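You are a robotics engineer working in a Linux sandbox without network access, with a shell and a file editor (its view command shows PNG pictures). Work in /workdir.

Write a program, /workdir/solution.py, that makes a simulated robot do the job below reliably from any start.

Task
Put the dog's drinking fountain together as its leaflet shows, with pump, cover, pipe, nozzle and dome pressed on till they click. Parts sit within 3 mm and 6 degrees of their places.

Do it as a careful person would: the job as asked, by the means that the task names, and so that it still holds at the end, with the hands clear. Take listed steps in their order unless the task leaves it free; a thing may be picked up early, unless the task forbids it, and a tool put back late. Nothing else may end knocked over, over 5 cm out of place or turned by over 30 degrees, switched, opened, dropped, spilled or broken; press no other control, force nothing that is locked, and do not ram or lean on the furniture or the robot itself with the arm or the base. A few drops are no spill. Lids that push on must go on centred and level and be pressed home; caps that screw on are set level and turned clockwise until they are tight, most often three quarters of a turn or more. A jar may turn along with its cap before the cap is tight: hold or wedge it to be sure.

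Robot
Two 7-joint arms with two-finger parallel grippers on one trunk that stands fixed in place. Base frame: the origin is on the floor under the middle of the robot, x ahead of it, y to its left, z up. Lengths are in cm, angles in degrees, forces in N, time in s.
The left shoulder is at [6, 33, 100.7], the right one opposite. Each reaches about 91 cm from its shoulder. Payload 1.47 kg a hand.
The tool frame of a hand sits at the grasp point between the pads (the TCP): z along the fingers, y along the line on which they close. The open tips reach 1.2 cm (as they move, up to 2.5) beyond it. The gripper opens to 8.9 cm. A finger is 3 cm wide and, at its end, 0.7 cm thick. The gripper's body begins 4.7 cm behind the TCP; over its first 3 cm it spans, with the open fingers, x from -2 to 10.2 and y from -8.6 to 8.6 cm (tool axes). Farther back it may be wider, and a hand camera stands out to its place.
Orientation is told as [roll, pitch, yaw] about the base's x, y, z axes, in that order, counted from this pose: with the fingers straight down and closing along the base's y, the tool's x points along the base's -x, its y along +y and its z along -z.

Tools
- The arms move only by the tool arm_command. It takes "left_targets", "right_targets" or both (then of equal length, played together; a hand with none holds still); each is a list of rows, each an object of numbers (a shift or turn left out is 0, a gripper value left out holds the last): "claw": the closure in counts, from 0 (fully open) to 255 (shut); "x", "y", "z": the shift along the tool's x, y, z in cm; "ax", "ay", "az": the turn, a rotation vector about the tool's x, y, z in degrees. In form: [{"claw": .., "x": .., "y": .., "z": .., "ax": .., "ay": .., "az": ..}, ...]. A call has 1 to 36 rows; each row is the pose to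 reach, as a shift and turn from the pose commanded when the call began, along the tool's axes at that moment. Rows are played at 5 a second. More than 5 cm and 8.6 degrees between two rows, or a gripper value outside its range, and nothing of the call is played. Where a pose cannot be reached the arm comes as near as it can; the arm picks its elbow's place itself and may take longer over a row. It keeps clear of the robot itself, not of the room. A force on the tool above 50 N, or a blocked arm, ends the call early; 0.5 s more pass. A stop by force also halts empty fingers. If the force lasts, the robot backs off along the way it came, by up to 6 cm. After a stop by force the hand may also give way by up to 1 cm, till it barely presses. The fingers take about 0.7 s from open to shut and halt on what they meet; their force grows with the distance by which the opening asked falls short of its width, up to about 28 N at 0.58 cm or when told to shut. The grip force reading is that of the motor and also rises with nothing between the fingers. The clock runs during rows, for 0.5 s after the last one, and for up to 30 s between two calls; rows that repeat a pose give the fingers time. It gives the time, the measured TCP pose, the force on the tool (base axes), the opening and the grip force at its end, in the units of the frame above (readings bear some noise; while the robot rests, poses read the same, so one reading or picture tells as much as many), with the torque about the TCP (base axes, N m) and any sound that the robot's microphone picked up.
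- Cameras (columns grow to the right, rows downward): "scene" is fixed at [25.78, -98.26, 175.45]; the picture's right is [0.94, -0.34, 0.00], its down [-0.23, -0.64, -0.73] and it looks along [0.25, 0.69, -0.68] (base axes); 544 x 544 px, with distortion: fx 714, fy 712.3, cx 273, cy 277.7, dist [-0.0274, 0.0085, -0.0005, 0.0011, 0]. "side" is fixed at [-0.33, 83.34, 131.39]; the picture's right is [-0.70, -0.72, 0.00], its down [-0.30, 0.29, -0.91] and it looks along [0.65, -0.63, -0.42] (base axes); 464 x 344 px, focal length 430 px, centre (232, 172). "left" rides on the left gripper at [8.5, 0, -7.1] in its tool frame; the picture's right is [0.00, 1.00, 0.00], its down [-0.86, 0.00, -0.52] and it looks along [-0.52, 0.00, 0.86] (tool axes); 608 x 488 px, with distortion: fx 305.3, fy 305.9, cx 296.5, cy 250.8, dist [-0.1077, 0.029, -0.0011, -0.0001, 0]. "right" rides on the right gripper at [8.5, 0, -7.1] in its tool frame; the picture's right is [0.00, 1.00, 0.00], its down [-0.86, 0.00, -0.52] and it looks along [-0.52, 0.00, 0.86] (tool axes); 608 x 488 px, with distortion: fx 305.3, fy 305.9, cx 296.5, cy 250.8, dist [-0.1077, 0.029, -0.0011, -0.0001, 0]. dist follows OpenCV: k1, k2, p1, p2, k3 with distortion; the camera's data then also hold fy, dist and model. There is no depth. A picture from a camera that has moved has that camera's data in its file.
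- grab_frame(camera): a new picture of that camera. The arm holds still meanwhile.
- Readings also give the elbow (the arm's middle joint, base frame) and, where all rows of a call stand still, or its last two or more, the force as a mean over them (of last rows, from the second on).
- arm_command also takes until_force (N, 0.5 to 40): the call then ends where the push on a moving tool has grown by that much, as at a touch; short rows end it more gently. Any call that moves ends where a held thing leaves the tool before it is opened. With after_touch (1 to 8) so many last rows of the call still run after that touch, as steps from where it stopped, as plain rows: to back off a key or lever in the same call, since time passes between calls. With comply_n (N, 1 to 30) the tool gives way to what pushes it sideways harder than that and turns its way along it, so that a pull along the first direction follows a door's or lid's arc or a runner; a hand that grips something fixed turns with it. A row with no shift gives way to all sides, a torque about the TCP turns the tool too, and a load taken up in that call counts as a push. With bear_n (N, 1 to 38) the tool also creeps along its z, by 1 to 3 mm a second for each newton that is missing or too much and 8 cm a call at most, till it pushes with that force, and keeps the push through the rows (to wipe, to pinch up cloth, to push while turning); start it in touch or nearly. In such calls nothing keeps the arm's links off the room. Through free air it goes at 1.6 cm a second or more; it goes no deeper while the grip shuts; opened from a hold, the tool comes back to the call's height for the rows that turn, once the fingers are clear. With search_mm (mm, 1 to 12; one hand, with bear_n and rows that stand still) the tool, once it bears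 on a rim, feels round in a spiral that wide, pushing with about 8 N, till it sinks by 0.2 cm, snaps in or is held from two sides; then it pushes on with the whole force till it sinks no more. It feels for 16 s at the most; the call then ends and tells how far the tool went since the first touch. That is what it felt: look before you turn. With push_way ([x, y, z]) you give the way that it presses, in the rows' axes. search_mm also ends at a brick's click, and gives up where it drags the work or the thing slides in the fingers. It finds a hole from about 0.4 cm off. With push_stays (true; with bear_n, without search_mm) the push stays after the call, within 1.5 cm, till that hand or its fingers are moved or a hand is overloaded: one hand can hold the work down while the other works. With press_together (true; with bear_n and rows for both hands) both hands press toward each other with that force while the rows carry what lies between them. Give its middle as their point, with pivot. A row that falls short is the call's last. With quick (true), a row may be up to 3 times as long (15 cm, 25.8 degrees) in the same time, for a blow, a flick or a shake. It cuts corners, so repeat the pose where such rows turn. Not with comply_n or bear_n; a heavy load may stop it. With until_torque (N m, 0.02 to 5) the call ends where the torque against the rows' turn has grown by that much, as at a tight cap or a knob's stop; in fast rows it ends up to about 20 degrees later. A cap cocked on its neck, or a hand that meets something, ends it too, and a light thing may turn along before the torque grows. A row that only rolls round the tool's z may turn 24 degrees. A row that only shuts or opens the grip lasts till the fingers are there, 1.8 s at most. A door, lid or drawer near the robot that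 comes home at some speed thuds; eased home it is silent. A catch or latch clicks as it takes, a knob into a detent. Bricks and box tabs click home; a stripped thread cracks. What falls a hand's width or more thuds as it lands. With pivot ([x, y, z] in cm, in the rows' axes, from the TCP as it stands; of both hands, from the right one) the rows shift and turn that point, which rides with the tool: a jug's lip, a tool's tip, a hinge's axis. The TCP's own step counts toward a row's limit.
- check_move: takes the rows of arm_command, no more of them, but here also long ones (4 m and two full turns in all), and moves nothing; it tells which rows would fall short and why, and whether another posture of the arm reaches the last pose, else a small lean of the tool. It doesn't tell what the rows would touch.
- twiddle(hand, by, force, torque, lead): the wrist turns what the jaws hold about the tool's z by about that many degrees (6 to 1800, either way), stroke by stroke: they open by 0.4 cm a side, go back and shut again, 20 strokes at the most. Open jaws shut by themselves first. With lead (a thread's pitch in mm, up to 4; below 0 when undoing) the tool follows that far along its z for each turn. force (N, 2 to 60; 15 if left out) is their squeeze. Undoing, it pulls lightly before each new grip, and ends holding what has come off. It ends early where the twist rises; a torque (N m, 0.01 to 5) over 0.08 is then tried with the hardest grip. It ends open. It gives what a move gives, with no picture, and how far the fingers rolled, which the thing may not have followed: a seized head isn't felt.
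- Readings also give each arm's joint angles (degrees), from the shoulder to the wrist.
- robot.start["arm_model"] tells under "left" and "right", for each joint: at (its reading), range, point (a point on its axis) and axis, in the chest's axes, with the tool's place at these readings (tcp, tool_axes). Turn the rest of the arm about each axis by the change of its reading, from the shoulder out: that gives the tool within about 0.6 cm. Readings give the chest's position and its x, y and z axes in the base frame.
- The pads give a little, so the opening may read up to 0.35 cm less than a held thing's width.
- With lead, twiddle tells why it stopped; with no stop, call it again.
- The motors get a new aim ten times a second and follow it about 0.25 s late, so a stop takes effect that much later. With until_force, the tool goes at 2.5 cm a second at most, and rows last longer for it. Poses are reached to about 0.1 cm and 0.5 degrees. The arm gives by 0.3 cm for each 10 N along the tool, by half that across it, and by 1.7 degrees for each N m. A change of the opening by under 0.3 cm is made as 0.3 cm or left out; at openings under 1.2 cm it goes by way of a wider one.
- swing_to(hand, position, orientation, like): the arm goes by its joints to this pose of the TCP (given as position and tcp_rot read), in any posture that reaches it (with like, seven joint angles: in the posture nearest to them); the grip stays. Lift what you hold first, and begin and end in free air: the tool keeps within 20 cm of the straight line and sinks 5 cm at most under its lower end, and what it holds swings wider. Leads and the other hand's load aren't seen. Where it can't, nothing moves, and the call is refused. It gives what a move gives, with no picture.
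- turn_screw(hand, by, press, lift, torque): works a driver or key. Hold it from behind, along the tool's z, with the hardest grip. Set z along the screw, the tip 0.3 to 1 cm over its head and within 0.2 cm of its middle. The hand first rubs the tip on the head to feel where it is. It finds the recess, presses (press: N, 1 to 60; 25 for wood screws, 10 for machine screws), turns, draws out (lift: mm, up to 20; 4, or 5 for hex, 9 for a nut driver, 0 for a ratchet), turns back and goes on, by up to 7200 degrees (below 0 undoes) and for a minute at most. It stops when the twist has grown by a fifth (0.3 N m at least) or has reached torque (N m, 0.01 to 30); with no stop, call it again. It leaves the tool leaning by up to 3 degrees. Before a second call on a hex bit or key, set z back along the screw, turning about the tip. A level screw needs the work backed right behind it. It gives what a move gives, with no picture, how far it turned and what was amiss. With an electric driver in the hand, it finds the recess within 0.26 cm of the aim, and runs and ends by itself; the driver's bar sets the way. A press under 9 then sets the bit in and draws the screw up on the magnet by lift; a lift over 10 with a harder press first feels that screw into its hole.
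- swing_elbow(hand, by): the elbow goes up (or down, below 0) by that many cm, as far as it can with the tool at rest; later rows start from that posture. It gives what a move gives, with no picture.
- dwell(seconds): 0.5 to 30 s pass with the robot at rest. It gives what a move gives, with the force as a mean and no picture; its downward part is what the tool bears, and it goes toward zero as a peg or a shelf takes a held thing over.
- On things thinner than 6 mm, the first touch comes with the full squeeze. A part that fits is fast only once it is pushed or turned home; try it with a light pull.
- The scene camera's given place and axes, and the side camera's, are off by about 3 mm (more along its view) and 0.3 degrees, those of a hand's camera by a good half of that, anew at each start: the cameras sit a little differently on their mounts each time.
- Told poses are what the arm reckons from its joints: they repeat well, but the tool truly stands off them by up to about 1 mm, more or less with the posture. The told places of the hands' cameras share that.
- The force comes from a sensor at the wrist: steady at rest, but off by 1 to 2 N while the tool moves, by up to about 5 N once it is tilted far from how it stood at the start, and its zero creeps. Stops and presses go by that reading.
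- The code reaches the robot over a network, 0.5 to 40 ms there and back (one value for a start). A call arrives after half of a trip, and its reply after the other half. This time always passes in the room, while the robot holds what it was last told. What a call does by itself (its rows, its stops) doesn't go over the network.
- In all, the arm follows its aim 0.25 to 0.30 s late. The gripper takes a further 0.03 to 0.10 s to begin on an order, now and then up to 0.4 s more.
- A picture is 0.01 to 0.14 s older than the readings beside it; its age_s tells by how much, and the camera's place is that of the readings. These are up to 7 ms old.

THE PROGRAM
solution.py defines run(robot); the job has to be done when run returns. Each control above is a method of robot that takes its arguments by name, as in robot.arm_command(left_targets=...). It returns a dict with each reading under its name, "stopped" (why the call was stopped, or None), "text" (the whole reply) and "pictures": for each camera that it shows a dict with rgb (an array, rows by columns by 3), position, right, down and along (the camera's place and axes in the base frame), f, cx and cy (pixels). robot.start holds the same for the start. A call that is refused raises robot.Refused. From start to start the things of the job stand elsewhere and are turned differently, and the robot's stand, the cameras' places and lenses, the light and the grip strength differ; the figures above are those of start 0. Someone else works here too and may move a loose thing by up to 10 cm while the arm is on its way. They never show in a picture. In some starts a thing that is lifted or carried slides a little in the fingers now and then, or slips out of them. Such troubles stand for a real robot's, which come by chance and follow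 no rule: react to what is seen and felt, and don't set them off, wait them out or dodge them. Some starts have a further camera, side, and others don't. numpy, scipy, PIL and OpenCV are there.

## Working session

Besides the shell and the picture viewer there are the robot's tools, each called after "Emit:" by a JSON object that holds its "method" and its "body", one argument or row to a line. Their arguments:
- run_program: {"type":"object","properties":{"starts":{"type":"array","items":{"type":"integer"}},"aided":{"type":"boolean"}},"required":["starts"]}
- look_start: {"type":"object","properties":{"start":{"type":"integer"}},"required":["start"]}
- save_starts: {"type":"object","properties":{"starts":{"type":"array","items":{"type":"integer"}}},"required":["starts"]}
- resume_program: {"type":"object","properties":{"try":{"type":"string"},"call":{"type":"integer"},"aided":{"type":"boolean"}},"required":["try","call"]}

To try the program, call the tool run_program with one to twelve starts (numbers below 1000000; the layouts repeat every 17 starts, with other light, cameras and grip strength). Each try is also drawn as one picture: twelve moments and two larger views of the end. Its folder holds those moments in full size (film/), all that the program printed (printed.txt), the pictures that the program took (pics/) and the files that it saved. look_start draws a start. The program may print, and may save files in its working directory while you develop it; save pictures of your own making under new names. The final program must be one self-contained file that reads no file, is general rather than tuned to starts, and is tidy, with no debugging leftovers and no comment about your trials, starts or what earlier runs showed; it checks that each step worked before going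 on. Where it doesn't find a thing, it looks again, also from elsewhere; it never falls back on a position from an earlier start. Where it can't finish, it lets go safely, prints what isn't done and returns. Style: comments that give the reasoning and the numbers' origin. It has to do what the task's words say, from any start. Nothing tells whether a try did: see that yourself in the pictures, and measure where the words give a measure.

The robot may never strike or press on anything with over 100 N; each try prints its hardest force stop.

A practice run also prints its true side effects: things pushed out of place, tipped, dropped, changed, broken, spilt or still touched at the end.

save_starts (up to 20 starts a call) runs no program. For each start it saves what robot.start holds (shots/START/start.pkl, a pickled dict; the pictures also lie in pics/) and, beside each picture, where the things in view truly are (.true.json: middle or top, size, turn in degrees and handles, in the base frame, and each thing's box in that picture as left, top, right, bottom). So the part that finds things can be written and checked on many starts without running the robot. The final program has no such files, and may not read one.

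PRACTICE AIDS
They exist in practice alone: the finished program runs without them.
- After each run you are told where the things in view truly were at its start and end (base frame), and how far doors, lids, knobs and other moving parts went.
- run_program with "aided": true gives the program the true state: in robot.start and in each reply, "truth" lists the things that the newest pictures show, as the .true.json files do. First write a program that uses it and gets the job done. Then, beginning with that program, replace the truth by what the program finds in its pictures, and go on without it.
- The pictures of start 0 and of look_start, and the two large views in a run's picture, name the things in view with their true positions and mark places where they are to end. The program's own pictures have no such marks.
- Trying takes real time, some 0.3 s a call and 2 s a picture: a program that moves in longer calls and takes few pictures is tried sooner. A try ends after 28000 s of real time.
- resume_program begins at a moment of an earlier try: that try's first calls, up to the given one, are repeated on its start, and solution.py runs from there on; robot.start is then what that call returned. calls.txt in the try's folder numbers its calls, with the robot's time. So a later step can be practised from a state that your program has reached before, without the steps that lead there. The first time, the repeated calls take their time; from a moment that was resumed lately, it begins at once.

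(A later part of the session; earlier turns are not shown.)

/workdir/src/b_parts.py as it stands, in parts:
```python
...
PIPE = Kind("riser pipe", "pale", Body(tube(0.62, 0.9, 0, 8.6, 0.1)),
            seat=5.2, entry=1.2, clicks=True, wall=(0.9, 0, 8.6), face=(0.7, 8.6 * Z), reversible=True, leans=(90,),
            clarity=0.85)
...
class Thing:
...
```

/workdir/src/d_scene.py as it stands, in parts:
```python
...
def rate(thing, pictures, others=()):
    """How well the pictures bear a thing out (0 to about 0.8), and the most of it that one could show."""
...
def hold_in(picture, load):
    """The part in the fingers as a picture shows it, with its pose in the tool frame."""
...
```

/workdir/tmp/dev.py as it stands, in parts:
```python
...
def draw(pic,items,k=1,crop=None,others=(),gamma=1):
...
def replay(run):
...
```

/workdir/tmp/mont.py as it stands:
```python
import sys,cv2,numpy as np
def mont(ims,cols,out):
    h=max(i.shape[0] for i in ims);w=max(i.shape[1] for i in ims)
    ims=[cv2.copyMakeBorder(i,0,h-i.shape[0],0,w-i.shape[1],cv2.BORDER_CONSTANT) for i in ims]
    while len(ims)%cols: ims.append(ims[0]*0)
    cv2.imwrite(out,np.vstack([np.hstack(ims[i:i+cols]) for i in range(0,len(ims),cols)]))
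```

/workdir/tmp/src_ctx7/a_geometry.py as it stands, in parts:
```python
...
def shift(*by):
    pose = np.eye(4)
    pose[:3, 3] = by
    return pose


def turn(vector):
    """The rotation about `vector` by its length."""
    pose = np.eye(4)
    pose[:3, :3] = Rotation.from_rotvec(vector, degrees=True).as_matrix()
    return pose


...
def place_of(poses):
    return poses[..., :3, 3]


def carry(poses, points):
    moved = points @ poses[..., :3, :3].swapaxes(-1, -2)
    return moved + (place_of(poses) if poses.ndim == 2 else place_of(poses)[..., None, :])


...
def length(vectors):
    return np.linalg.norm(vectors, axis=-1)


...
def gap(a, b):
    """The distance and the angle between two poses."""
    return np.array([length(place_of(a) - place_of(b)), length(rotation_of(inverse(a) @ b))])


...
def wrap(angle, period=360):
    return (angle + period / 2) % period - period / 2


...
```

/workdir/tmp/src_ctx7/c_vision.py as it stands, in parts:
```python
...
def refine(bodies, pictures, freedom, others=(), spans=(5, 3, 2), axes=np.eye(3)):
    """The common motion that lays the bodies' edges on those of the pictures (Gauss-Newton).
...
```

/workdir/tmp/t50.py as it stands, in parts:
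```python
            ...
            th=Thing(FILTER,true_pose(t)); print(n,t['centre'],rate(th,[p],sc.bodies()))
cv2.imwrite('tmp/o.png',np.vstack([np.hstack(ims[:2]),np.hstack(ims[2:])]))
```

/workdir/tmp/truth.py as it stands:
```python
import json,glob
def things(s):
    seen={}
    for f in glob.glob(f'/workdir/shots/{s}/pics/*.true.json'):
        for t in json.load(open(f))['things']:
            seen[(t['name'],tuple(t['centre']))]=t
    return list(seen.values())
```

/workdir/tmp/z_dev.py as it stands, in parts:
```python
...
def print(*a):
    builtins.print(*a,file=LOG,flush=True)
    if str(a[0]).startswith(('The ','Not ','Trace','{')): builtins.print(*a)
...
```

```bash
cd /workdir; for s in 52 36 50; do grep "^The\|Trace\|Error" runs/024_start$s/log.txt | cut -c1-170; done
```

```text
The bench 0.4175884026454688 right 1 0 [ 57.11 -16.05  74.82]
The (0, 1.12, 1.55, 0) [4.76, 4.76, 4.76, 4.76] [28.2, 28.0, 27.7] d [-0.1  0.1 -0. ] yaw 2.0 tilt 0
The (8, 1.12, 1.55, 0) [4.73, 4.73, 4.73, 4.73] [28.0, 27.3, 27.2] d [ 0.   0.1 -0. ] yaw 0.0 tilt 0
The (-8, 1.12, 1.55, 0) [4.73, 4.73, 4.73, 4.73] [27.9, 27.5, 27.8] d [ 0.  -0.1 -0.1] yaw 0.0 tilt 0
The (8, 1.12, 1.2, 0) [4.84, 4.84, 4.73, 4.73] [27.5, 28.0, 27.6] d [-0.4  0.2 -0. ] yaw 3.0 tilt 1
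The (8, 1.12, 1.9, 0) [4.61, 4.61, 4.61, 4.61] [28.4, 27.9, 27.5] d [-0.1  0.  -0.1] yaw 0.0 tilt 0
The (0, 1.12, 1.2, 0) [4.84, 4.84, 4.84, 4.84] [28.1, 28.4, 27.7] d [-0.1 -0.1 -0.1] yaw 0.0 tilt 0
The (0, 1.12, 1.9, 0) [4.64, 4.61, 4.61, 4.61] [27.7, 27.9, 28.1] d [ 0.   0.1 -0.1] yaw 0.0 tilt 0
The (8, 1.12, 1.55, 4.5) [4.81, 4.81, 4.81, 4.81] [18.0, 18.1, 18.1] d [-0.1  0.1 -0.1] yaw -1.0 tilt 0
The (0, 1.12, 1.9, 4.4) [4.64, 4.64, 4.64, 4.64] [17.8, 17.6, 17.7] d [-0.1  0.2 -0.1] yaw 1.0 tilt 0
The (0, 0.85, 1.55, 0) [4.76, 4.76, 4.76, 4.76] [28.1, 27.6, 27.8] d [ 0.  -0.1 -0.2] yaw -1.0 tilt 0
The (0, 0.85, 1.2, 0) [4.84, 4.84, 4.84, 4.84] [28.1, 27.3, 27.6] d [-0.1 -0.1 -0.2] yaw -1.0 tilt 0
The (0, 1.12, 0.8, 0) [4.93, 4.93, 4.93, 4.93] [28.0, 27.5, 28.0] d [ 0.  0. -0.] yaw -1.0 tilt 0
The (8, 1.35, 1.55, 0) [4.76, 4.76, 4.76, 4.76] [27.8, 28.2, 27.3] d [-0.1  0.1 -0.2] yaw -1.0 tilt 0
The (-13, 1.12, 1.55, 0) [4.73, 4.73, 4.73, 4.61] [27.2, 28.0, 24.3] d [-0.1  0.  -0. ] yaw 3.0 tilt 0
The (0, 1.45, 1.9, 0) [4.55, 4.55, 4.55, 4.55] [27.3, 27.9, 28.3] d [ 0.   0.  -0.1] yaw -1.0 tilt 0
The (0, 0.85, 1.55, 4.5) [4.76, 4.76, 4.76, 4.76] [18.6, 18.0, 18.5] d [ 0.   0.  -0.2] yaw 0.0 tilt 0
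The bench 0.47835537783119464 right 1 0 [ 61.36 -13.75  74.85]
The (0, 1.12, 1.55, 0) [4.84, 4.84, 4.84, 4.84] [28.0, 27.4, 27.7] d [ 0.   0.1 -0. ] yaw 0.0 tilt 0
The (8, 1.12, 1.55, 0) [4.84, 4.84, 4.84, 4.84] [27.6, 27.4, 27.7] d [ 0.  -0.1 -0.1] yaw 0.0 tilt 0
The (-8, 1.12, 1.55, 0) [4.76, 4.72, 4.72, 4.72] [26.6, 26.1, 25.4] d [ 0.  -0.2 -0.7] yaw 1.0 tilt 0
The (8, 1.12, 1.2, 0) [4.92, 4.92, 4.92, 4.92] [28.0, 28.3, 27.9] d [ 0.1 -0.1 -0.1] yaw 0.0 tilt 0
The (8, 1.12, 1.9, 0) [4.68, 4.68, 4.68, 4.68] [28.3, 27.8, 27.5] d [ 0.  -0.2 -0.1] yaw 0.0 tilt 0
The (0, 1.12, 1.2, 0) [4.92, 4.92, 4.92, 4.92] [27.7, 28.0, 27.3] d [ 0.   0.1 -0. ] yaw 0.0 tilt 1
The (0, 1.12, 1.9, 0) [4.72, 4.72, 4.72, 4.72] [27.7, 27.6, 27.4] d [ 0.  0. -0.] yaw 1.0 tilt 0
The (8, 1.12, 1.55, 4.5) [4.88, 4.88, 4.88, 4.88] [18.2, 18.3, 18.3] d [ 0.   0.  -0.1] yaw 0.0 tilt 0
The (0, 1.12, 1.9, 4.4) [4.68, 4.68, 4.68, 4.68] [17.7, 17.2, 17.2] d [ 0.1 -0.1 -0.1] yaw 1.0 tilt 1
The (0, 0.85, 1.55, 0) [4.88, 4.88, 4.88, 4.88] [27.7, 27.9, 27.9] d [ 0.1  0.  -0. ] yaw 1.0 tilt 0
The (0, 0.85, 1.2, 0) [4.88, 4.88, 4.88, 4.88] [27.0, 27.2, 27.8] d [ 0.2 -0.1 -0. ] yaw 1.0 tilt 0
The (0, 1.12, 0.8, 0) [4.96, 4.96, 4.96, 4.96] [27.9, 27.3, 27.5] d [ 0.  -0.1 -0.2] yaw 0.0 tilt 0
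The (8, 1.35, 1.55, 0) [4.88, 4.88, 4.88, 4.88] [27.5, 27.6, 27.9] d [ 0.1  0.  -0. ] yaw 0.0 tilt 0
The (-13, 1.12, 1.55, 0) [4.84, 4.84, 4.84, 4.84] [27.7, 27.4, 27.7] d [ 0.1  0.  -0.1] yaw 0.0 tilt 0
The (0, 1.45, 1.9, 0) [4.72, 4.72, 4.72, 4.72] [28.3, 27.8, 28.0] d [ 0.   0.  -0.1] yaw 1.0 tilt 0
The (0, 0.85, 1.55, 4.5) [4.84, 4.84, 4.84, 4.84] [17.9, 19.0, 19.1] d [ 0.  0. -0.] yaw 0.0 tilt 0
The bench 0.33046039553102646 right -1 180 [ 57.18 -30.37  74.91]
The (0, 1.12, 1.55, 0) [4.84, 4.84, 4.84, 4.84] [27.6, 28.0, 27.6] d [ 0.   0.  -0.1] yaw -1.0 tilt 0
The (8, 1.12, 1.55, 0) [4.84, 4.84, 4.84, 4.84] [27.7, 27.7, 27.6] d [-0.1  0.  -0.1] yaw 0.0 tilt 0
The (-8, 1.12, 1.55, 0) [4.84, 4.84, 4.84, 4.84] [27.6, 27.6, 27.4] d [ 0.1  0.  -0. ] yaw -1.0 tilt 0
The (8, 1.12, 1.2, 0) [4.91, 4.91, 4.91, 4.91] [27.4, 27.5, 27.8] d [ 0.1  0.  -0. ] yaw 0.0 tilt 0
The (8, 1.12, 1.9, 0) [4.68, 4.68, 4.68, 4.68] [28.0, 27.4, 27.4] d [ 0.  -0.1 -0.1] yaw -1.0 tilt 1
The (0, 1.12, 1.2, 0) [4.88, 4.88, 4.88, 4.88] [28.1, 27.6, 27.5] d [-0.1  0.  -0. ] yaw 0.0 tilt 0
The (0, 1.12, 1.9, 0) [4.64, 4.64, 4.64, 4.64] [27.8, 27.3, 27.8] d [ 0.   0.  -0.1] yaw -1.0 tilt 1
The (8, 1.12, 1.55, 4.5) [4.84, 4.84, 4.84, 4.84] [18.4, 18.2, 18.3] d [ 0.  -0.1 -0.1] yaw 0.0 tilt 0
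The (0, 1.12, 1.9, 4.4) [4.64, 4.64, 4.64, 4.64] [17.6, 18.2, 17.9] d [-0.1 -0.1 -0.1] yaw -1.0 tilt 0
The (0, 0.85, 1.55, 0) [4.84, 4.84, 4.68, 4.68] [27.9, 23.8, 28.2] d [-0.2  0.  -0.3] yaw -4.0 tilt 4
The (0, 0.85, 1.2, 0) [4.91, 4.91, 4.91, 4.84] [27.6, 27.6, 25.9] d [ 0.   0.2 -0.1] yaw -2.0 tilt 1
The (0, 1.12, 0.8, 0) [4.97, 4.97, 4.97, 4.97] [27.7, 27.5, 28.0] d [ 0.   0.1 -0.1] yaw 0.0 tilt 0
The (8, 1.35, 1.55, 0) [4.84, 4.84, 4.84, 4.84] [27.5, 27.9, 28.0] d [ 0.   0.1 -0. ] yaw -1.0 tilt 1
The (-13, 1.12, 1.55, 0) [4.81, 4.81, 4.81, 4.81] [26.9, 27.3, 26.8] d [-0.1  0.  -0. ] yaw 0.0 tilt 1
The (0, 1.45, 1.9, 0) [4.64, 4.64, 4.64, 4.64] [27.9, 28.0, 27.5] d [ 0.1 -0.1 -0. ] yaw -1.0 tilt 0
The (0, 0.85, 1.55, 4.5) [4.84, 4.84, 4.84, 4.84] [17.7, 17.3, 17.8] d [-0.1  0.  -0.1] yaw -1.0 tilt 0
```

```bash
cd /workdir; for s in 51 57; do echo == $s; n=$(grep -n "DROPPED impeller" runs/023_start$s/log.txt | sed -n 1p | cut -d: -f1); tail -n +$n runs/023_start$s/log.txt | grep -v "nudge\|: none\|stack True\|^ pic" | cut -c1-170 | head -40; done; echo == 55;  n=$(grep -n "DROPPED riser" runs/023_start55/log.txt | sed -n 1p | cut -d: -f1); tail -n +$n runs/023_start55/log.txt | grep -v "nudge\|: none" | cut -c1-170 | head -70
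```

```text
== 51
  DROPPED impeller at [64.95 31.27 81.72]
The impeller: slipped (test).
  search impeller: 0.67 [50.07 46.59 75.26] lean180 e[-1.03 -0.11  0.26] a104.0 cpu5
The impeller: there is no way to bring it to its place.
  search impeller: 0.63 [50.08 46.76 75.26] lean180 e[-1.02  0.06  0.26] a104.0 cpu4
The impeller: there is no way to bring it to its place.
  search impeller: 0.33 [49.21 35.46 75.91] lean90 e[ -1.89 -11.24   0.91] a121.9 cpu3
ROUTE impeller left [48.75 35.78 77.83] tilt15 az-146 -> [51.38 -1.08 75.11] cpu5
  confirm impeller True 0.42 [49.3  34.92 75.97] lean60 e[ -1.8  -11.78   0.97] a105.0
The impeller: it has to be taken in another way.
ROUTE impeller left [48.66 34.59 77.75] tilt15 az28 -> [49.67  0.63 75.11] cpu4
  confirm impeller False 0.00 [49.3  34.92 75.97] lean60 e[ -1.8  -11.78   0.97] a105.0
  search impeller: 0.52 [51.12 46.52 75.  ] lean77 e[ 0.02 -0.18 -0.  ] a72.8
The impeller: the impeller is no longer where it was.
ROUTE impeller left [49.15 46.39 77.03] tilt39 az30 -> [50.75  0.   74.01] cpu5
  confirm impeller True 0.76 [51.01 46.77 75.  ] lean77 e[-0.09  0.07 -0.  ] a68.9
   lower free=True off[ 0.02  0.02 -0.02] q[  58.  -97. -100.  151. -126.   60.   64.]
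  confirm impeller True 0.83 [51.08 46.73 75.  ] lean77 e[-0.02  0.03 -0.  ] a69.0
   lower free=False off[ 0.01 -0.05  0.32] q[  60.  -94. -104.  149. -131.   56.   67.]
The impeller: the hand met something on its way down.
Not done: the impeller could not be fitted.
{'arm_command': 691.1, 'grab_frame': 51.3, 'check_move': 46.6} real 1011 cpu 100 mounts [array([-0.11,  0.28,  0.14]), array([-0.23,  0.08,  0.08])] level 74.010253739765
== 57
  DROPPED impeller at [61.1  15.47 83.54]
The impeller: slipped (test).
  search impeller: 0.24 [46.96 24.69 75.95] lean90 ? cpu4
The impeller: there is no way to bring it to its place.
  UNWIND left [-33. -33.   0. 128.   0.  84.  -3.]
  search impeller: 0.92 [63.14 12.2  75.3 ] lean180 ? cpu3
The impeller: there is no way to bring it to its place.
  search impeller: 0.62 [63.12 12.17 75.3 ] lean180 ? cpu4
The impeller: there is no way to bring it to its place.
  UNWIND left [-33. -32.  -0. 128.   0.  85.  -3.]
  search impeller: 1.01 [63.16 12.17 75.3 ] lean180 ? cpu4
The impeller: there is no way to bring it to its place.
  search impeller: 0.86 [63.17 12.16 75.3 ] lean180 ? cpu4
The impeller: there is no way to bring it to its place.
Not done: the impeller could not be fitted.
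{'arm_command': 949.6, 'grab_frame': 70.8, 'check_move': 8.3, 'swing_to': 28.9} real 1284 cpu 121 mounts [array([0.13, 0.27, 0.08]), array([-0.15,  0.14,  0.11])] level 7
== 55
  DROPPED riser pipe at [52.5 29.7 81.8]
The riser pipe: slipped (test).
 pic39 left t367 [58.9   6.72 97.17] tilt39 az-0 w8.88
  stack True 0.69 [67.05  6.81 77.17] e[-0.05  0.11  0.07] a0.0 top e[-0.05  0.11  0.04] a0.0
 pic40 left t370 [44.24 29.73 97.07] tilt39 az-0 w8.88
 pic41 left t371 [45.41 29.68 92.12] tilt39 az0 w8.88
  search riser pipe: 0.76 [51.77 36.94 75.74] lean90 e[-0.13  0.04  0.04] a90.4
ROUTE riser pipe left [51.43 40.63 77.9 ] tilt30 az95 -> seat cpu3
 pic42 left t380 [51.48 40.64 87.3 ] tilt30 az95 w8.88
  confirm riser pipe True 0.74 [52.03 37.07 75.74] lean90 e[0.13 0.17 0.04] a90.2
   lower free=True off[ 0.01  0.07 -0.06] q[ 19.  27. -44. 120.  54.  65.  37.]
 pic43 left t385 [51.71 40.83 80.28] tilt30 az95 w3.27
  confirm riser pipe True 0.62 [51.93 37.12 75.74] lean90 e[0.03 0.22 0.04] a90.3
   lower free=True off[-0.  -0.   0.1] q[ 18.  30. -42. 120.  56.  63.  34.]
   grip 0.0 -> 1.82 28.2N F[-0.4  0.1  0.2]
 pic44 left t395 [62.64  9.38 90.11] tilt60 az-30 w1.82
  hold 0.72 d[ 0.69 -0.01  2.39] r[ 0.05 15.06  0.08] e[ 1.13 -0.69 -0.64] a14.1
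  stack True 0.72 [66.84  6.76 77.17] e[-0.26  0.06  0.07] a0.0 top e[-0.26  0.06  0.04] a0.0
   lower free=True off[-0.06 -0.11  0.01] q[ 43.  22. -15. 114.  84.   5. -81.]
 pic45 left t398 [64.8   7.8  91.17] tilt45 az-30 w1.82
  hold 0.78 d[ 0.1  -0.04  0.07] r[0.19 0.67 0.2 ] e[ 0.96 -0.57 -0.83] a14.3
  stack True 0.70 [66.8   6.76 77.17] e[-0.3   0.06  0.07] a0.0 top e[-0.3   0.06  0.04] a0.0
   sink free=True off[-0.06  0.02 -0.12]
  INSERT True h-0.22
   lower free=True off[0.08 0.01 0.1 ] q[ 44.  48. -36.  63.  26.  77. -19.]
   sink free=True off[-0.06 -0.01 -0.02]
  FEEL -0.92 clicks=2 t411
The riser pipe: its top is -0.9 cm off.
 pic46 left t415 [58.68  6.82 97.13] tilt39 az-0 w8.81
  stack True 0.66 [67.    6.65 77.17] e[-0.1  -0.05  0.07] a0.0 top e[-0.11 -0.05  0.04] a0.0
  UNWIND left [-33. -32.  -0. 128.   0.  85.  -3.]
 pic47 left t429 [58.66  6.88 98.28] tilt39 az0 w8.81
 pic48 left t431 [59.4   6.55 92.74] tilt39 az-0 w8.81
  search riser pipe: 0.64 [73.97  4.28 76.39] lean90 e[ 0.77 -0.22 -1.81] a114.1
ROUTE riser pipe left [71.2   4.97 78.39] tilt0 az-14 -> [54.22 -2.9  74.94] cpu3
 pic49 left t438 [71.16  5.1  86.42] tilt0 az-14 w8.81
  confirm riser pipe True 0.31 [74.47  3.99 78.94] lean0 e[ 1.27 -0.51  0.74] a136.0
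The riser pipe: it has to be taken in another way.
 pic50 left t441 [58.87  6.67 97.23] tilt39 az0 w8.81
  stack True 0.68 [66.99  6.63 77.17] e[-0.11 -0.07  0.07] a0.0 top e[-0.11 -0.07  0.04] a0.0
 pic51 left t443 [63.02  5.07 97.23] tilt39 az0 w8.81
ROUTE riser pipe left [74.05  4.1  82.88] tilt10 az-15 -> seat
 pic52 left t446 [74.08  4.16 87.02] tilt10 az-16 w8.81
  confirm riser pipe True 0.31 [74.47  3.87 78.94] lean0 e[ 1.27 -0.63  0.74] a136.0
   lower free=True off[ 0.06 -0.02  0.05] q[  2.  67.  55.  49. -54.  73.  26.]
 pic53 left t448 [74.11  3.96 86.88] tilt10 az-15 w3.27
  confirm riser pipe True 0.34 [74.52  4.05 78.94] lean0 e[ 1.32 -0.45  0.74] a136.0
   lower free=True off[-0.05  0.03 -0.07] q[  1.  69.  53.  52. -54.  69.  27.]
   grip 0.0 -> 1.75 28.0N F[ 0.2 -0.3  1.5]
 pic54 left t455 [64.1   8.4  90.16] tilt10 az-30 w1.75
  hold 0.57 d[-1.93 -0.02  0.19] r[  0.35 -24.72   0.15] e[ 1.04 -0.71 -0.19] a120.3
  stack True 0.66 [66.97  6.73 77.17] e[-0.13  0.03  0.07] a0.0 top e[-0.13  0.03  0.04] a0.0
   lower free=True off[ 0.01 -0.03 -0.05] q[-38.  44.  66. 111. -72.  28.  39.]
 pic55 left t458 [64.95  7.91 90.14] tilt35 az-30 w1.75
  hold 0.61 d[-0.03 -0.05 -0.02] r[ 0.33 -0.07  0.23] e[ 1.05 -0.66  0.38] a161.1
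  stack True 0.67 [66.99  6.75 77.17] e[-0.11  0.05  0.07] a0.0 top e[-0.11  0.05  0.04] a0.0
   sink free=False off[0.09 0.05 0.19]
  INSERT True h-0.27
   lower free=True off[ 0.04  0.   -0.01] q[ -6.  57.  60.  61. -47.  84.  13.]
   sink free=True off[0.01 0.01 0.01]
  FEEL -0.89 clicks=2 t472
The riser pipe: its top is -0.9 cm off.
 pic56 left t477 [58.9   6.78 97.13] tilt39 az0 w8.81
  stack True 0.69 [67.    6.57 77.17] e[-0.1  -0.13  0.07] a0.0 top e[-0.1  -0.13  0.04] a0.0
 pic57 left t479 [58.84  6.72 97.26] tilt39 az-0 w8.81
 pic58 left t480 [59.85  6.75 92.16] tilt39 az0 w8.81
  search riser pipe: 0.77 [65.1  11.97 75.54] lean90 e[-0.1  -0.03  0.04] a89.5
The riser pipe: there is no way to bring it to its place.
 pic59 left t487 [58.89  6.62 97.16] tilt39 az-0 w8.81
  stack True 0.69 [67.    6.63 77.17] e[-0.1  -0.07  0.07] a0.0 top e[-0.11 -0.07  0.04] a0.0
```

```bash
cd /workdir; cat > tmp/t52.py <<'E'
from dev import *
get=replay('023_start55'); ims=[]
for n in (44,54):
    p,sc,load,T=get(n); body=load.kind.body; pose=p.tool@load.pose
    kept,free=(Thing(load.kind, refine([(body, pose)], [p], [0.1, 0.1, 0, lean, lean, lean],axes=p.axes.T) @ pose) for lean in (1.0,2.0))
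    print(n,rate(Thing(PIPE,pose),[p]),rate(kept,[p]),gap(kept.pose,pose),gap(free.pose,pose),length(kept.middle - carry(pose, body.middle)))
    l2=hold_in(p,load); print(l2.score,[t for t in T if t['name']=='riser pipe'][0]['centre'],Thing(PIPE,pose).middle)
    ims+=[draw(p,[(body,q)],2,(place_of(p.tool@shift(0,0,3)),200)) for q in (pose,p.tool@l2.pose)]
cv2.imwrite('tmp/o.png',np.vstack([np.hstack(ims[:2]),np.hstack(ims[2:])]))
E
python3 tmp/t52.py; cat src/c_vision.py
```

```text
44 (np.float64(0.29248321661632426), np.float64(1.0)) (np.float64(0.38730939661246144), np.float64(1.0)) [0.19 0.85] [0.2  0.92] 0.1559497233131747
0.7155103948853118 [64.6, 8.3, 86.3] [64.61  8.25 86.41]
54 (np.float64(0.1260524387730134), np.float64(1.0)) (np.float64(0.122611191668315), np.float64(1.0)) [0.1  0.52] [0.12 0.66] 0.06541518204718061
0.5672908763145029 [63.4, 8.9, 85.5] [64.5   8.16 86.23]


# ---------------------------------------------------------------------------------------------
# Pictures, and the fitting of a known shape to their edges.
# ---------------------------------------------------------------------------------------------

class Picture:
    """A hand camera's picture. `mount` corrects the camera's told place, in the tool frame."""

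    def __init__(self, data, tool, opening, mount):
        self.tool, self.opening = tool, opening
        self.rgb = data["rgb"].astype(np.float32)
        self.eye = np.array(data["position"]) + tool[:3, :3] @ mount
        self.axes = np.array([data["right"], data["down"], data["along"]])
        self.focal = np.array([data["f"], data.get("fy", data["f"])])
        self.centre = np.array([data["cx"], data["cy"]])
        self.distortion = np.array(data.get("dist", np.zeros(5)), float)
        self.size = np.array(self.rgb.shape[1::-1])
        self.hand, self.open_view = [], np.ones(self.size[::-1], np.float32)
        for body, pose in hand_bodies(opening)[:-1]:
            self.add_to_hand(body, tool @ pose)
        # The camera squeezes bright tones; undone, a paint keeps its colour in light and in shade.
        smooth = cv2.GaussianBlur(self.rgb, (0, 0), 0.8)
        self.linear = smooth / (1 - smooth / 400) + 10
        # The square root evens out the edges of black and of white parts.
        self.tones = cv2.GaussianBlur(np.sqrt(self.rgb + 4), (0, 0), 0.6)
        self.fields, self.colours = {}, {}
        self.spare = np.ones_like(self.open_view)   # 0 where a known thing accounts for the picture

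    def add_to_hand(self, body, pose):
        self.hand.append((body, pose))
        self.open_view *= 1 - cv2.dilate(self.silhouette(body, pose), np.ones((11, 11), np.uint8))

    def project(self, points):
        seen = (points - self.eye) @ self.axes.T
        # Points far outside the view are kept outside it, where the lens model would fold them back.
        x, y = np.moveaxis(np.clip(seen[..., :2] / np.maximum(seen[..., 2:], 0.1), -1.6, 1.6), -1, 0)
        k1, k2, p1, p2, k3 = self.distortion
        r = x * x + y * y
        gain = 1 + r * (k1 + r * (k2 + r * k3))
        return np.stack([x * gain + 2 * p1 * x * y + p2 * (r + 2 * x * x),
                         y * gain + 2 * p2 * x * y + p1 * (r + 2 * y * y)], -1) * self.focal + self.centre

    def at_height(self, pixels, height):
        """Where the sight lines of pixels come down to a height."""
        lens = np.array([[self.focal[0], 0, self.centre[0]], [0, self.focal[1], self.centre[1]], [0, 0, 1]])
        flat = cv2.undistortPoints(np.array(pixels, float).reshape(-1, 1, 2), lens, self.distortion)[:, 0]
        ways = np.c_[flat, np.ones(len(flat))] @ self.axes
        return self.eye + ways * (height - self.eye[2]) / np.minimum(ways[:, 2:], -0.05)

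    @staticmethod
    def sample(image, pixels):
        """The image between its pixels, and 0 outside it. OpenCV wants the places as a picture too."""
        count = pixels.size // 2
        grid = np.zeros((count // 256 + 1, 256, 2), np.float32)
        grid.reshape(-1, 2)[:count] = pixels.reshape(-1, 2)
        values = cv2.remap(image, grid, None, cv2.INTER_LINEAR).reshape((-1,) + image.shape[2:])
        return values[:count].reshape(pixels.shape[:-1] + image.shape[2:])

    def shows(self, points, others=()):
        """Which points lie in the frame and are hidden neither by the hand nor by other bodies."""
        pixels = self.project(points)
        shown = ((pixels > 3) & (pixels < self.size - 4)).all(1)
        near_hand = self.sample(self.open_view, pixels) < 0.5
        for bodies, doubtful in ((self.hand, near_hand), (others, True)):
            for body, pose in bodies:
                chosen, back = shown & doubtful, inverse(pose)
                shown[chosen] = ~body.hides(carry(back, points[chosen]), carry(back, self.eye))
        return shown

    def sort_colours(self, table_colour):
        """Marks each pixel's paint. Taken against the table's colour, light and camera drop out."""
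        red, green, blue = np.moveaxis(np.log(self.linear / table_colour), 2, 0)
        light, red, blue = (red + green + blue) / 3, red - green, blue - green
        # The table is a warm beige, so white, grey and black things all come out bluish.
        grey = (red > -0.3) & (red < 0.02) & (blue > 0.085) & (blue < 0.48)
        self.colours = {name: mask * self.open_view for name, mask in {
            "table": (red > -0.07) & (red < 0.13) & (blue > -0.22) & (blue < 0.085) & (light > -1.6),
            "pale": grey & (light > -1.0) | (self.rgb > 240).all(2),
            "black": grey & (light < -0.8) | (light < -2.0),
            "blue": (red < -0.22) & (blue > 0.4),
            "teal": (red < -0.5) & (blue > 0.05) & (blue < 0.47),
            "green": (red < -0.3) & (blue < -0.15),
            "yellow": (red > -0.1) & (red < 0.3) & (blue < -0.3),
            "orange": (red > 0.27) & (blue < -0.05)}.items()}

    def silhouette(self, body, pose):
        """The pixels that a body covers, with its hollows filled."""
        mask = np.zeros(self.size[::-1], np.uint8)
        for solid in body.solids:
            points = carry(pose, solid.ridges[:, 0])
            ahead = points[(points - self.eye) @ self.axes[2] > 2]
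            if len(ahead):
                cv2.fillConvexPoly(mask, cv2.convexHull(self.project(ahead).round().astype(np.int32)), 1)
        return mask

    def edge_field(self, blur):
        """Edge strength (0 to 1) times the doubled edge direction, so that mere texture averages out."""
        if blur not in self.fields:
            du, dv = (cv2.Sobel(self.tones, -1, *order) / 8 for order in ((1, 0), (0, 1)))
            doubled = np.dstack([(du * du - dv * dv).sum(2), (2 * du * dv).sum(2)])
            strength = np.sqrt(length(doubled))
            # 0.35 a pixel is about three times the grain.
            doubled *= (1 / (strength * (strength + 0.35) + 1e-6))[..., None]
            self.fields[blur] = cv2.GaussianBlur(doubled, (0, 0), blur)
        return self.fields[blur]


class Sight:
    """The edges of a body at a pose that one picture can show."""

    def __init__(self, picture, body, pose, others=()):
        self.picture = picture
        points, directions, contour = body.edges(carry(inverse(pose), picture.eye))
        in_sight = ~body.hides(points, carry(inverse(pose), picture.eye))
        shown = in_sight.copy()
        shown[in_sight] = picture.shows(carry(pose, points[in_sight]), others)
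        self.share = shown.sum() / max(in_sight.sum(), 1)
        self.points, self.directions = points[shown], directions[shown]
        # A crease between two lit faces of one colour may show faintly or not at all.
        self.weights = np.where(contour[shown], 1.0, 0.5)

    def placed(self, pose):
        """The points, and for each the step in space that is one pixel across its edge."""
        points = carry(pose, self.points)
        ways = points - self.picture.eye
        across = unit(np.cross(self.directions @ pose[:3, :3].T, ways))
        pixels = self.picture.project(points)
        normals = (self.picture.project(points + 0.01 * across) - pixels) / 0.01
        return points, across / length(normals)[:, None], pixels, unit(normals)

    def match(self, pose, shifts, blur):
        """For each shift of the body, how well the picture's spare edges run along its edges."""
        if len(self.points) == 0:
            return np.zeros(len(shifts))
        points, _, _, normals = self.placed(pose)
        u, v = normals.T
        pixels = self.picture.project(points + shifts[:, None])
        found = self.picture.sample(self.picture.edge_field(blur) * self.picture.spare[..., None], pixels)
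        return (found * np.stack([u * u - v * v, 2 * u * v], 1)).sum(2) @ self.weights / self.weights.sum()

    def misses(self, pose, span):
        """For each point: how many pixels across lies the picture's edge, and how clear is it."""
        points, steps, pixels, normals = self.placed(pose)
        offsets = np.arange(-span - 1, span + 1.1, 0.5)
        tones = self.picture.sample(self.picture.tones, pixels[:, None] + offsets[:, None] * normals[:, None])
        slopes, offsets = length(tones[:, 2:] - tones[:, :-2]), offsets[1:-1]
        peaks = (slopes[:, 1:-1] >= slopes[:, :-2]) & (slopes[:, 1:-1] > slopes[:, 2:])
        best = 1 + np.argmax(peaks * np.sqrt(slopes[:, 1:-1]) * np.exp(-(offsets[1:-1] / span) ** 2), 1)
        rows = np.arange(len(best))
        before, peak, after = (slopes[rows, best + k] for k in (-1, 0, 1))
        misses = offsets[best] + np.clip(0.25 * (after - before) / np.maximum(2 * peak - before - after, 1e-6), -1, 1)
        return points, steps, misses, self.weights * peaks[rows, best - 1] * peak ** 2 / (peak ** 2 + 0.5 ** 2)


def align(bodies, pictures, shifts, others=(), blur=1.5):
    """The one among many shifts that lays the bodies' edges best on those of the pictures."""
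    sights = [(Sight(picture, *bodies[k], [*bodies[:k], *bodies[k + 1:], *others]), bodies[k][1])
              for picture in pictures for k in range(len(bodies))]
    scores = sum(sight.match(pose, shifts, blur) * len(sight.points) for sight, pose in sights)
    return shift(*shifts[np.argmax(scores - 1e-6 * length(shifts))])


def refine(bodies, pictures, freedom, others=(), spans=(5, 3, 2), axes=np.eye(3)):
    """The common motion that lays the bodies' edges on those of the pictures (Gauss-Newton).

    `freedom` is how far they are expected to be off: three shifts and three turns about `axes`.
    """
    motion, moved = np.eye(4), np.zeros(6)
    stiffness = 1 / np.maximum(freedom, 1e-3) ** 2
    for span in spans:
        placed = [(body, motion @ pose) for body, pose in bodies]
        sights = [(Sight(picture, *placed[k], [*placed[:k], *placed[k + 1:], *others]), bodies[k][1])
                  for picture in pictures for k in range(len(bodies))]
        for _ in range(4):
            middle = carry(motion @ bodies[0][1], bodies[0][0].middle)
            normal, pull = np.diag(stiffness), -stiffness * moved
            for sight, pose in sights:
                if len(sight.points) < 8:
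                    continue
                points, steps, misses, weights = sight.misses(motion @ pose, span)
                rates = steps / (steps * steps).sum(1, keepdims=True)
                rates = np.c_[rates @ axes, np.radians(np.cross(points - middle, rates)) @ axes]
                # Neighbouring points err alike: a sight counts as 100 measurements at most, of 1 pixel each.
                weights *= min(1, 100 / len(points)) / (1 + (2 * misses / span) ** 2) ** 2
                normal += rates.T * weights @ rates
                pull += rates.T * weights @ misses
            step = np.linalg.solve(normal, pull)
            moved += step
            motion = shift(*(middle + axes @ step[:3])) @ turn(axes @ step[3:]) @ shift(*-middle) @ motion
    return motion


def table_colour(pictures, level):
    """The commonest colour of the level in front of the robot, as one camera renders it."""
    points = np.mgrid[45:85:0.7, -60:60:0.7, level:level + 1].reshape(3, -1).T
    samples = np.log(np.concatenate([p.sample(p.linear, p.project(points[p.shows(points)])) for p in pictures]))
    hues = samples - samples[:, 1:2]
    alike = np.ones(len(hues), bool)
    for _ in range(4):
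        alike = length(hues - np.median(hues[alike], 0)) < 0.07
    return np.exp(np.median(hues[alike], 0) + np.median(samples[alike, 1]))


def mount_error(picture):
    """How far the camera sits from its told place, from where its picture shows the open pads."""
    pads, picture.hand = picture.hand[:2], picture.hand[2:]
    rough = align(pads, [picture], lattice(0.6, 0.08, X, Y, Z))
    fine = refine([(body, rough @ pose) for body, pose in pads], [picture], [0.3] * 3 + [0] * 3, spans=(3, 2))
    picture.hand = pads + picture.hand
    return -place_of(fine @ rough) @ picture.tool[:3, :3]
```

View /workdir/tmp/o.png

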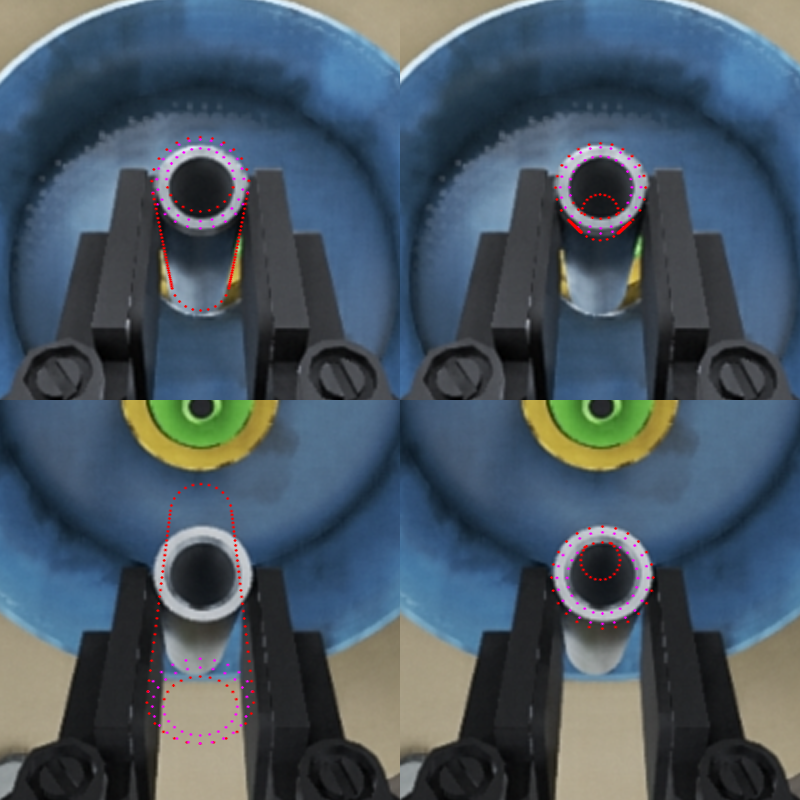

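```bash
cd /workdir; cat > tmp/t53.py <<'E'
from dev import *
for f in sorted(glob.glob('/workdir/runs/0[12][1237]_*/log.pkl')):
    L=pickle.load(open(f,'rb')); best=None
    for d in L:
        T=d['truth']; F=[t for t in T if t['name']=='charcoal filter' and 83<t['centre'][2]<84.5 and t['tilt'] in (0,1,2,178,179,180)]; H=[t for t in T if t['name']=='filter holder']; B=[t for t in T if t['name']=='fountain basin']
        if len(F)==2 and H and B and len(d['stack'])>=10: best=F,H[0],B[0]
    if best:
        F,H,B=best; R=turn(Z*H['yaw'])[:3,:3]
        print(f.split('/')[3],'holder-basin',(np.array(H['centre'])-B['centre'])[:2],[( ((np.array(t['centre'])-H['centre'])@R).round(2).tolist(),wrap(t['yaw']-H['yaw'],180)) for t in F])
E
python3 tmp/t53.py
```

```text
013_start3 holder-basin [0. 0.] [([0.05, -2.92, 0.4], 1.0), ([0.12, 2.82, 0.4], -1.0)]
017_start18 holder-basin [0.  0.1] [([-0.05, -2.92, 0.4], 1.0), ([0.01, 2.78, 0.4], 0.0)]
017_start19 holder-basin [0. 0.] [([-0.1, -2.83, 0.4], -2.0), ([0.09, 2.69, 0.4], 0.0)]
017_start21 holder-basin [ 0.  -0.1] [([-0.05, 2.8, 0.4], -1.0), ([-0.15, -2.7, 0.4], -1.0)]
017_start23 holder-basin [-0.1  0. ] [([-0.0, 2.8, 0.4], -1.0), ([-0.1, -2.8, 0.4], -2.0)]
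017_start24 holder-basin [0. 0.] [([-0.14, 2.97, 0.4], 1.0), ([-0.09, -2.69, 0.4], 0.0)]
017_start27 holder-basin [ 0.  -0.1] [([-0.12, -2.9, 0.4], -2.0), ([-0.01, 2.87, 0.4], 1.0)]
017_start28 holder-basin [-0.1 -0.1] [([-0.09, -2.69, 0.4], 0.0), ([-0.12, 2.9, 0.4], 1.0)]
017_start29 holder-basin [-0.1 -0.1] [([-0.18, 2.84, 0.4], 1.0), ([-0.17, -2.89, 0.4], -1.0)]
017_start31 holder-basin [0. 0.] [([0.24, 2.87, 0.4], -2.0), ([0.12, -2.9, 0.4], 0.0)]
021_start26 holder-basin [0.  0.1] [([-0.15, 2.83, 0.4], 1.0), ([-0.12, -2.9, 0.4], -1.0)]
021_start5 holder-basin [0.1 0.1] [([0.09, -2.67, 0.4], 0.0), ([0.07, 2.82, 0.4], 0.0)]
022_start34 holder-basin [0. 0.] [([0.02, 2.76, 0.4], -1.0), ([0.19, -2.83, 0.4], 1.0)]
022_start35 holder-basin [0. 0.] [([-0.06, -2.78, 0.4], 0.0), ([-0.08, 2.82, 0.4], 0.0)]
022_start37 holder-basin [0. 0.] [([0.09, -2.88, 0.4], 0.0), ([-0.22, 2.85, 0.4], 1.0)]
022_start38 holder-basin [0. 0.] [([0.01, 2.7, 0.4], 0.0), ([-0.0, -2.8, 0.4], -1.0)]
022_start40 holder-basin [0.1 0. ] [([0.05, 2.82, 0.4], -1.0), ([0.14, -2.7, 0.4], 1.0)]
022_start41 holder-basin [-0.1  0. ] [([-0.12, 2.88, 0.4], 1.0), ([-0.07, -2.82, 0.4], -1.0)]
022_start42 holder-basin [ 0.  -0.1] [([0.1, -2.8, 0.4], 1.0), ([-0.0, 2.9, 0.4], 2.0)]
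022_start44 holder-basin [0.1 0. ] [([-0.05, 2.9, 0.4], 0.0), ([-0.15, -2.7, 0.4], 0.0)]
022_start49 holder-basin [0. 0.] [([0.12, -2.73, 0.4], 1.0), ([0.22, 2.93, 0.4], -1.0)]
022_start50 holder-basin [0. 0.] [([-0.04, -2.91, 0.5], 1.0), ([-0.02, 2.98, 0.5], -1.0)]
023_start53 holder-basin [0.1 0. ] [([-0.33, 2.95, 0.4], 3.0), ([-0.08, -2.76, 0.4], 0.0)]
023_start58 holder-basin [0. 0.] [([-0.17, 2.87, 0.4], 0.0), ([-0.09, -2.69, 0.4], 0.0)]
023_start60 holder-basin [0. 0.] [([0.12, 2.82, 0.4], 1.0), ([0.24, -2.79, 0.4], 1.0)]
023_start62 holder-basin [-0.1  0. ] [([0.05, -2.69, 0.4], 0.0), ([-0.12, 2.76, 0.4], 0.0)]
```

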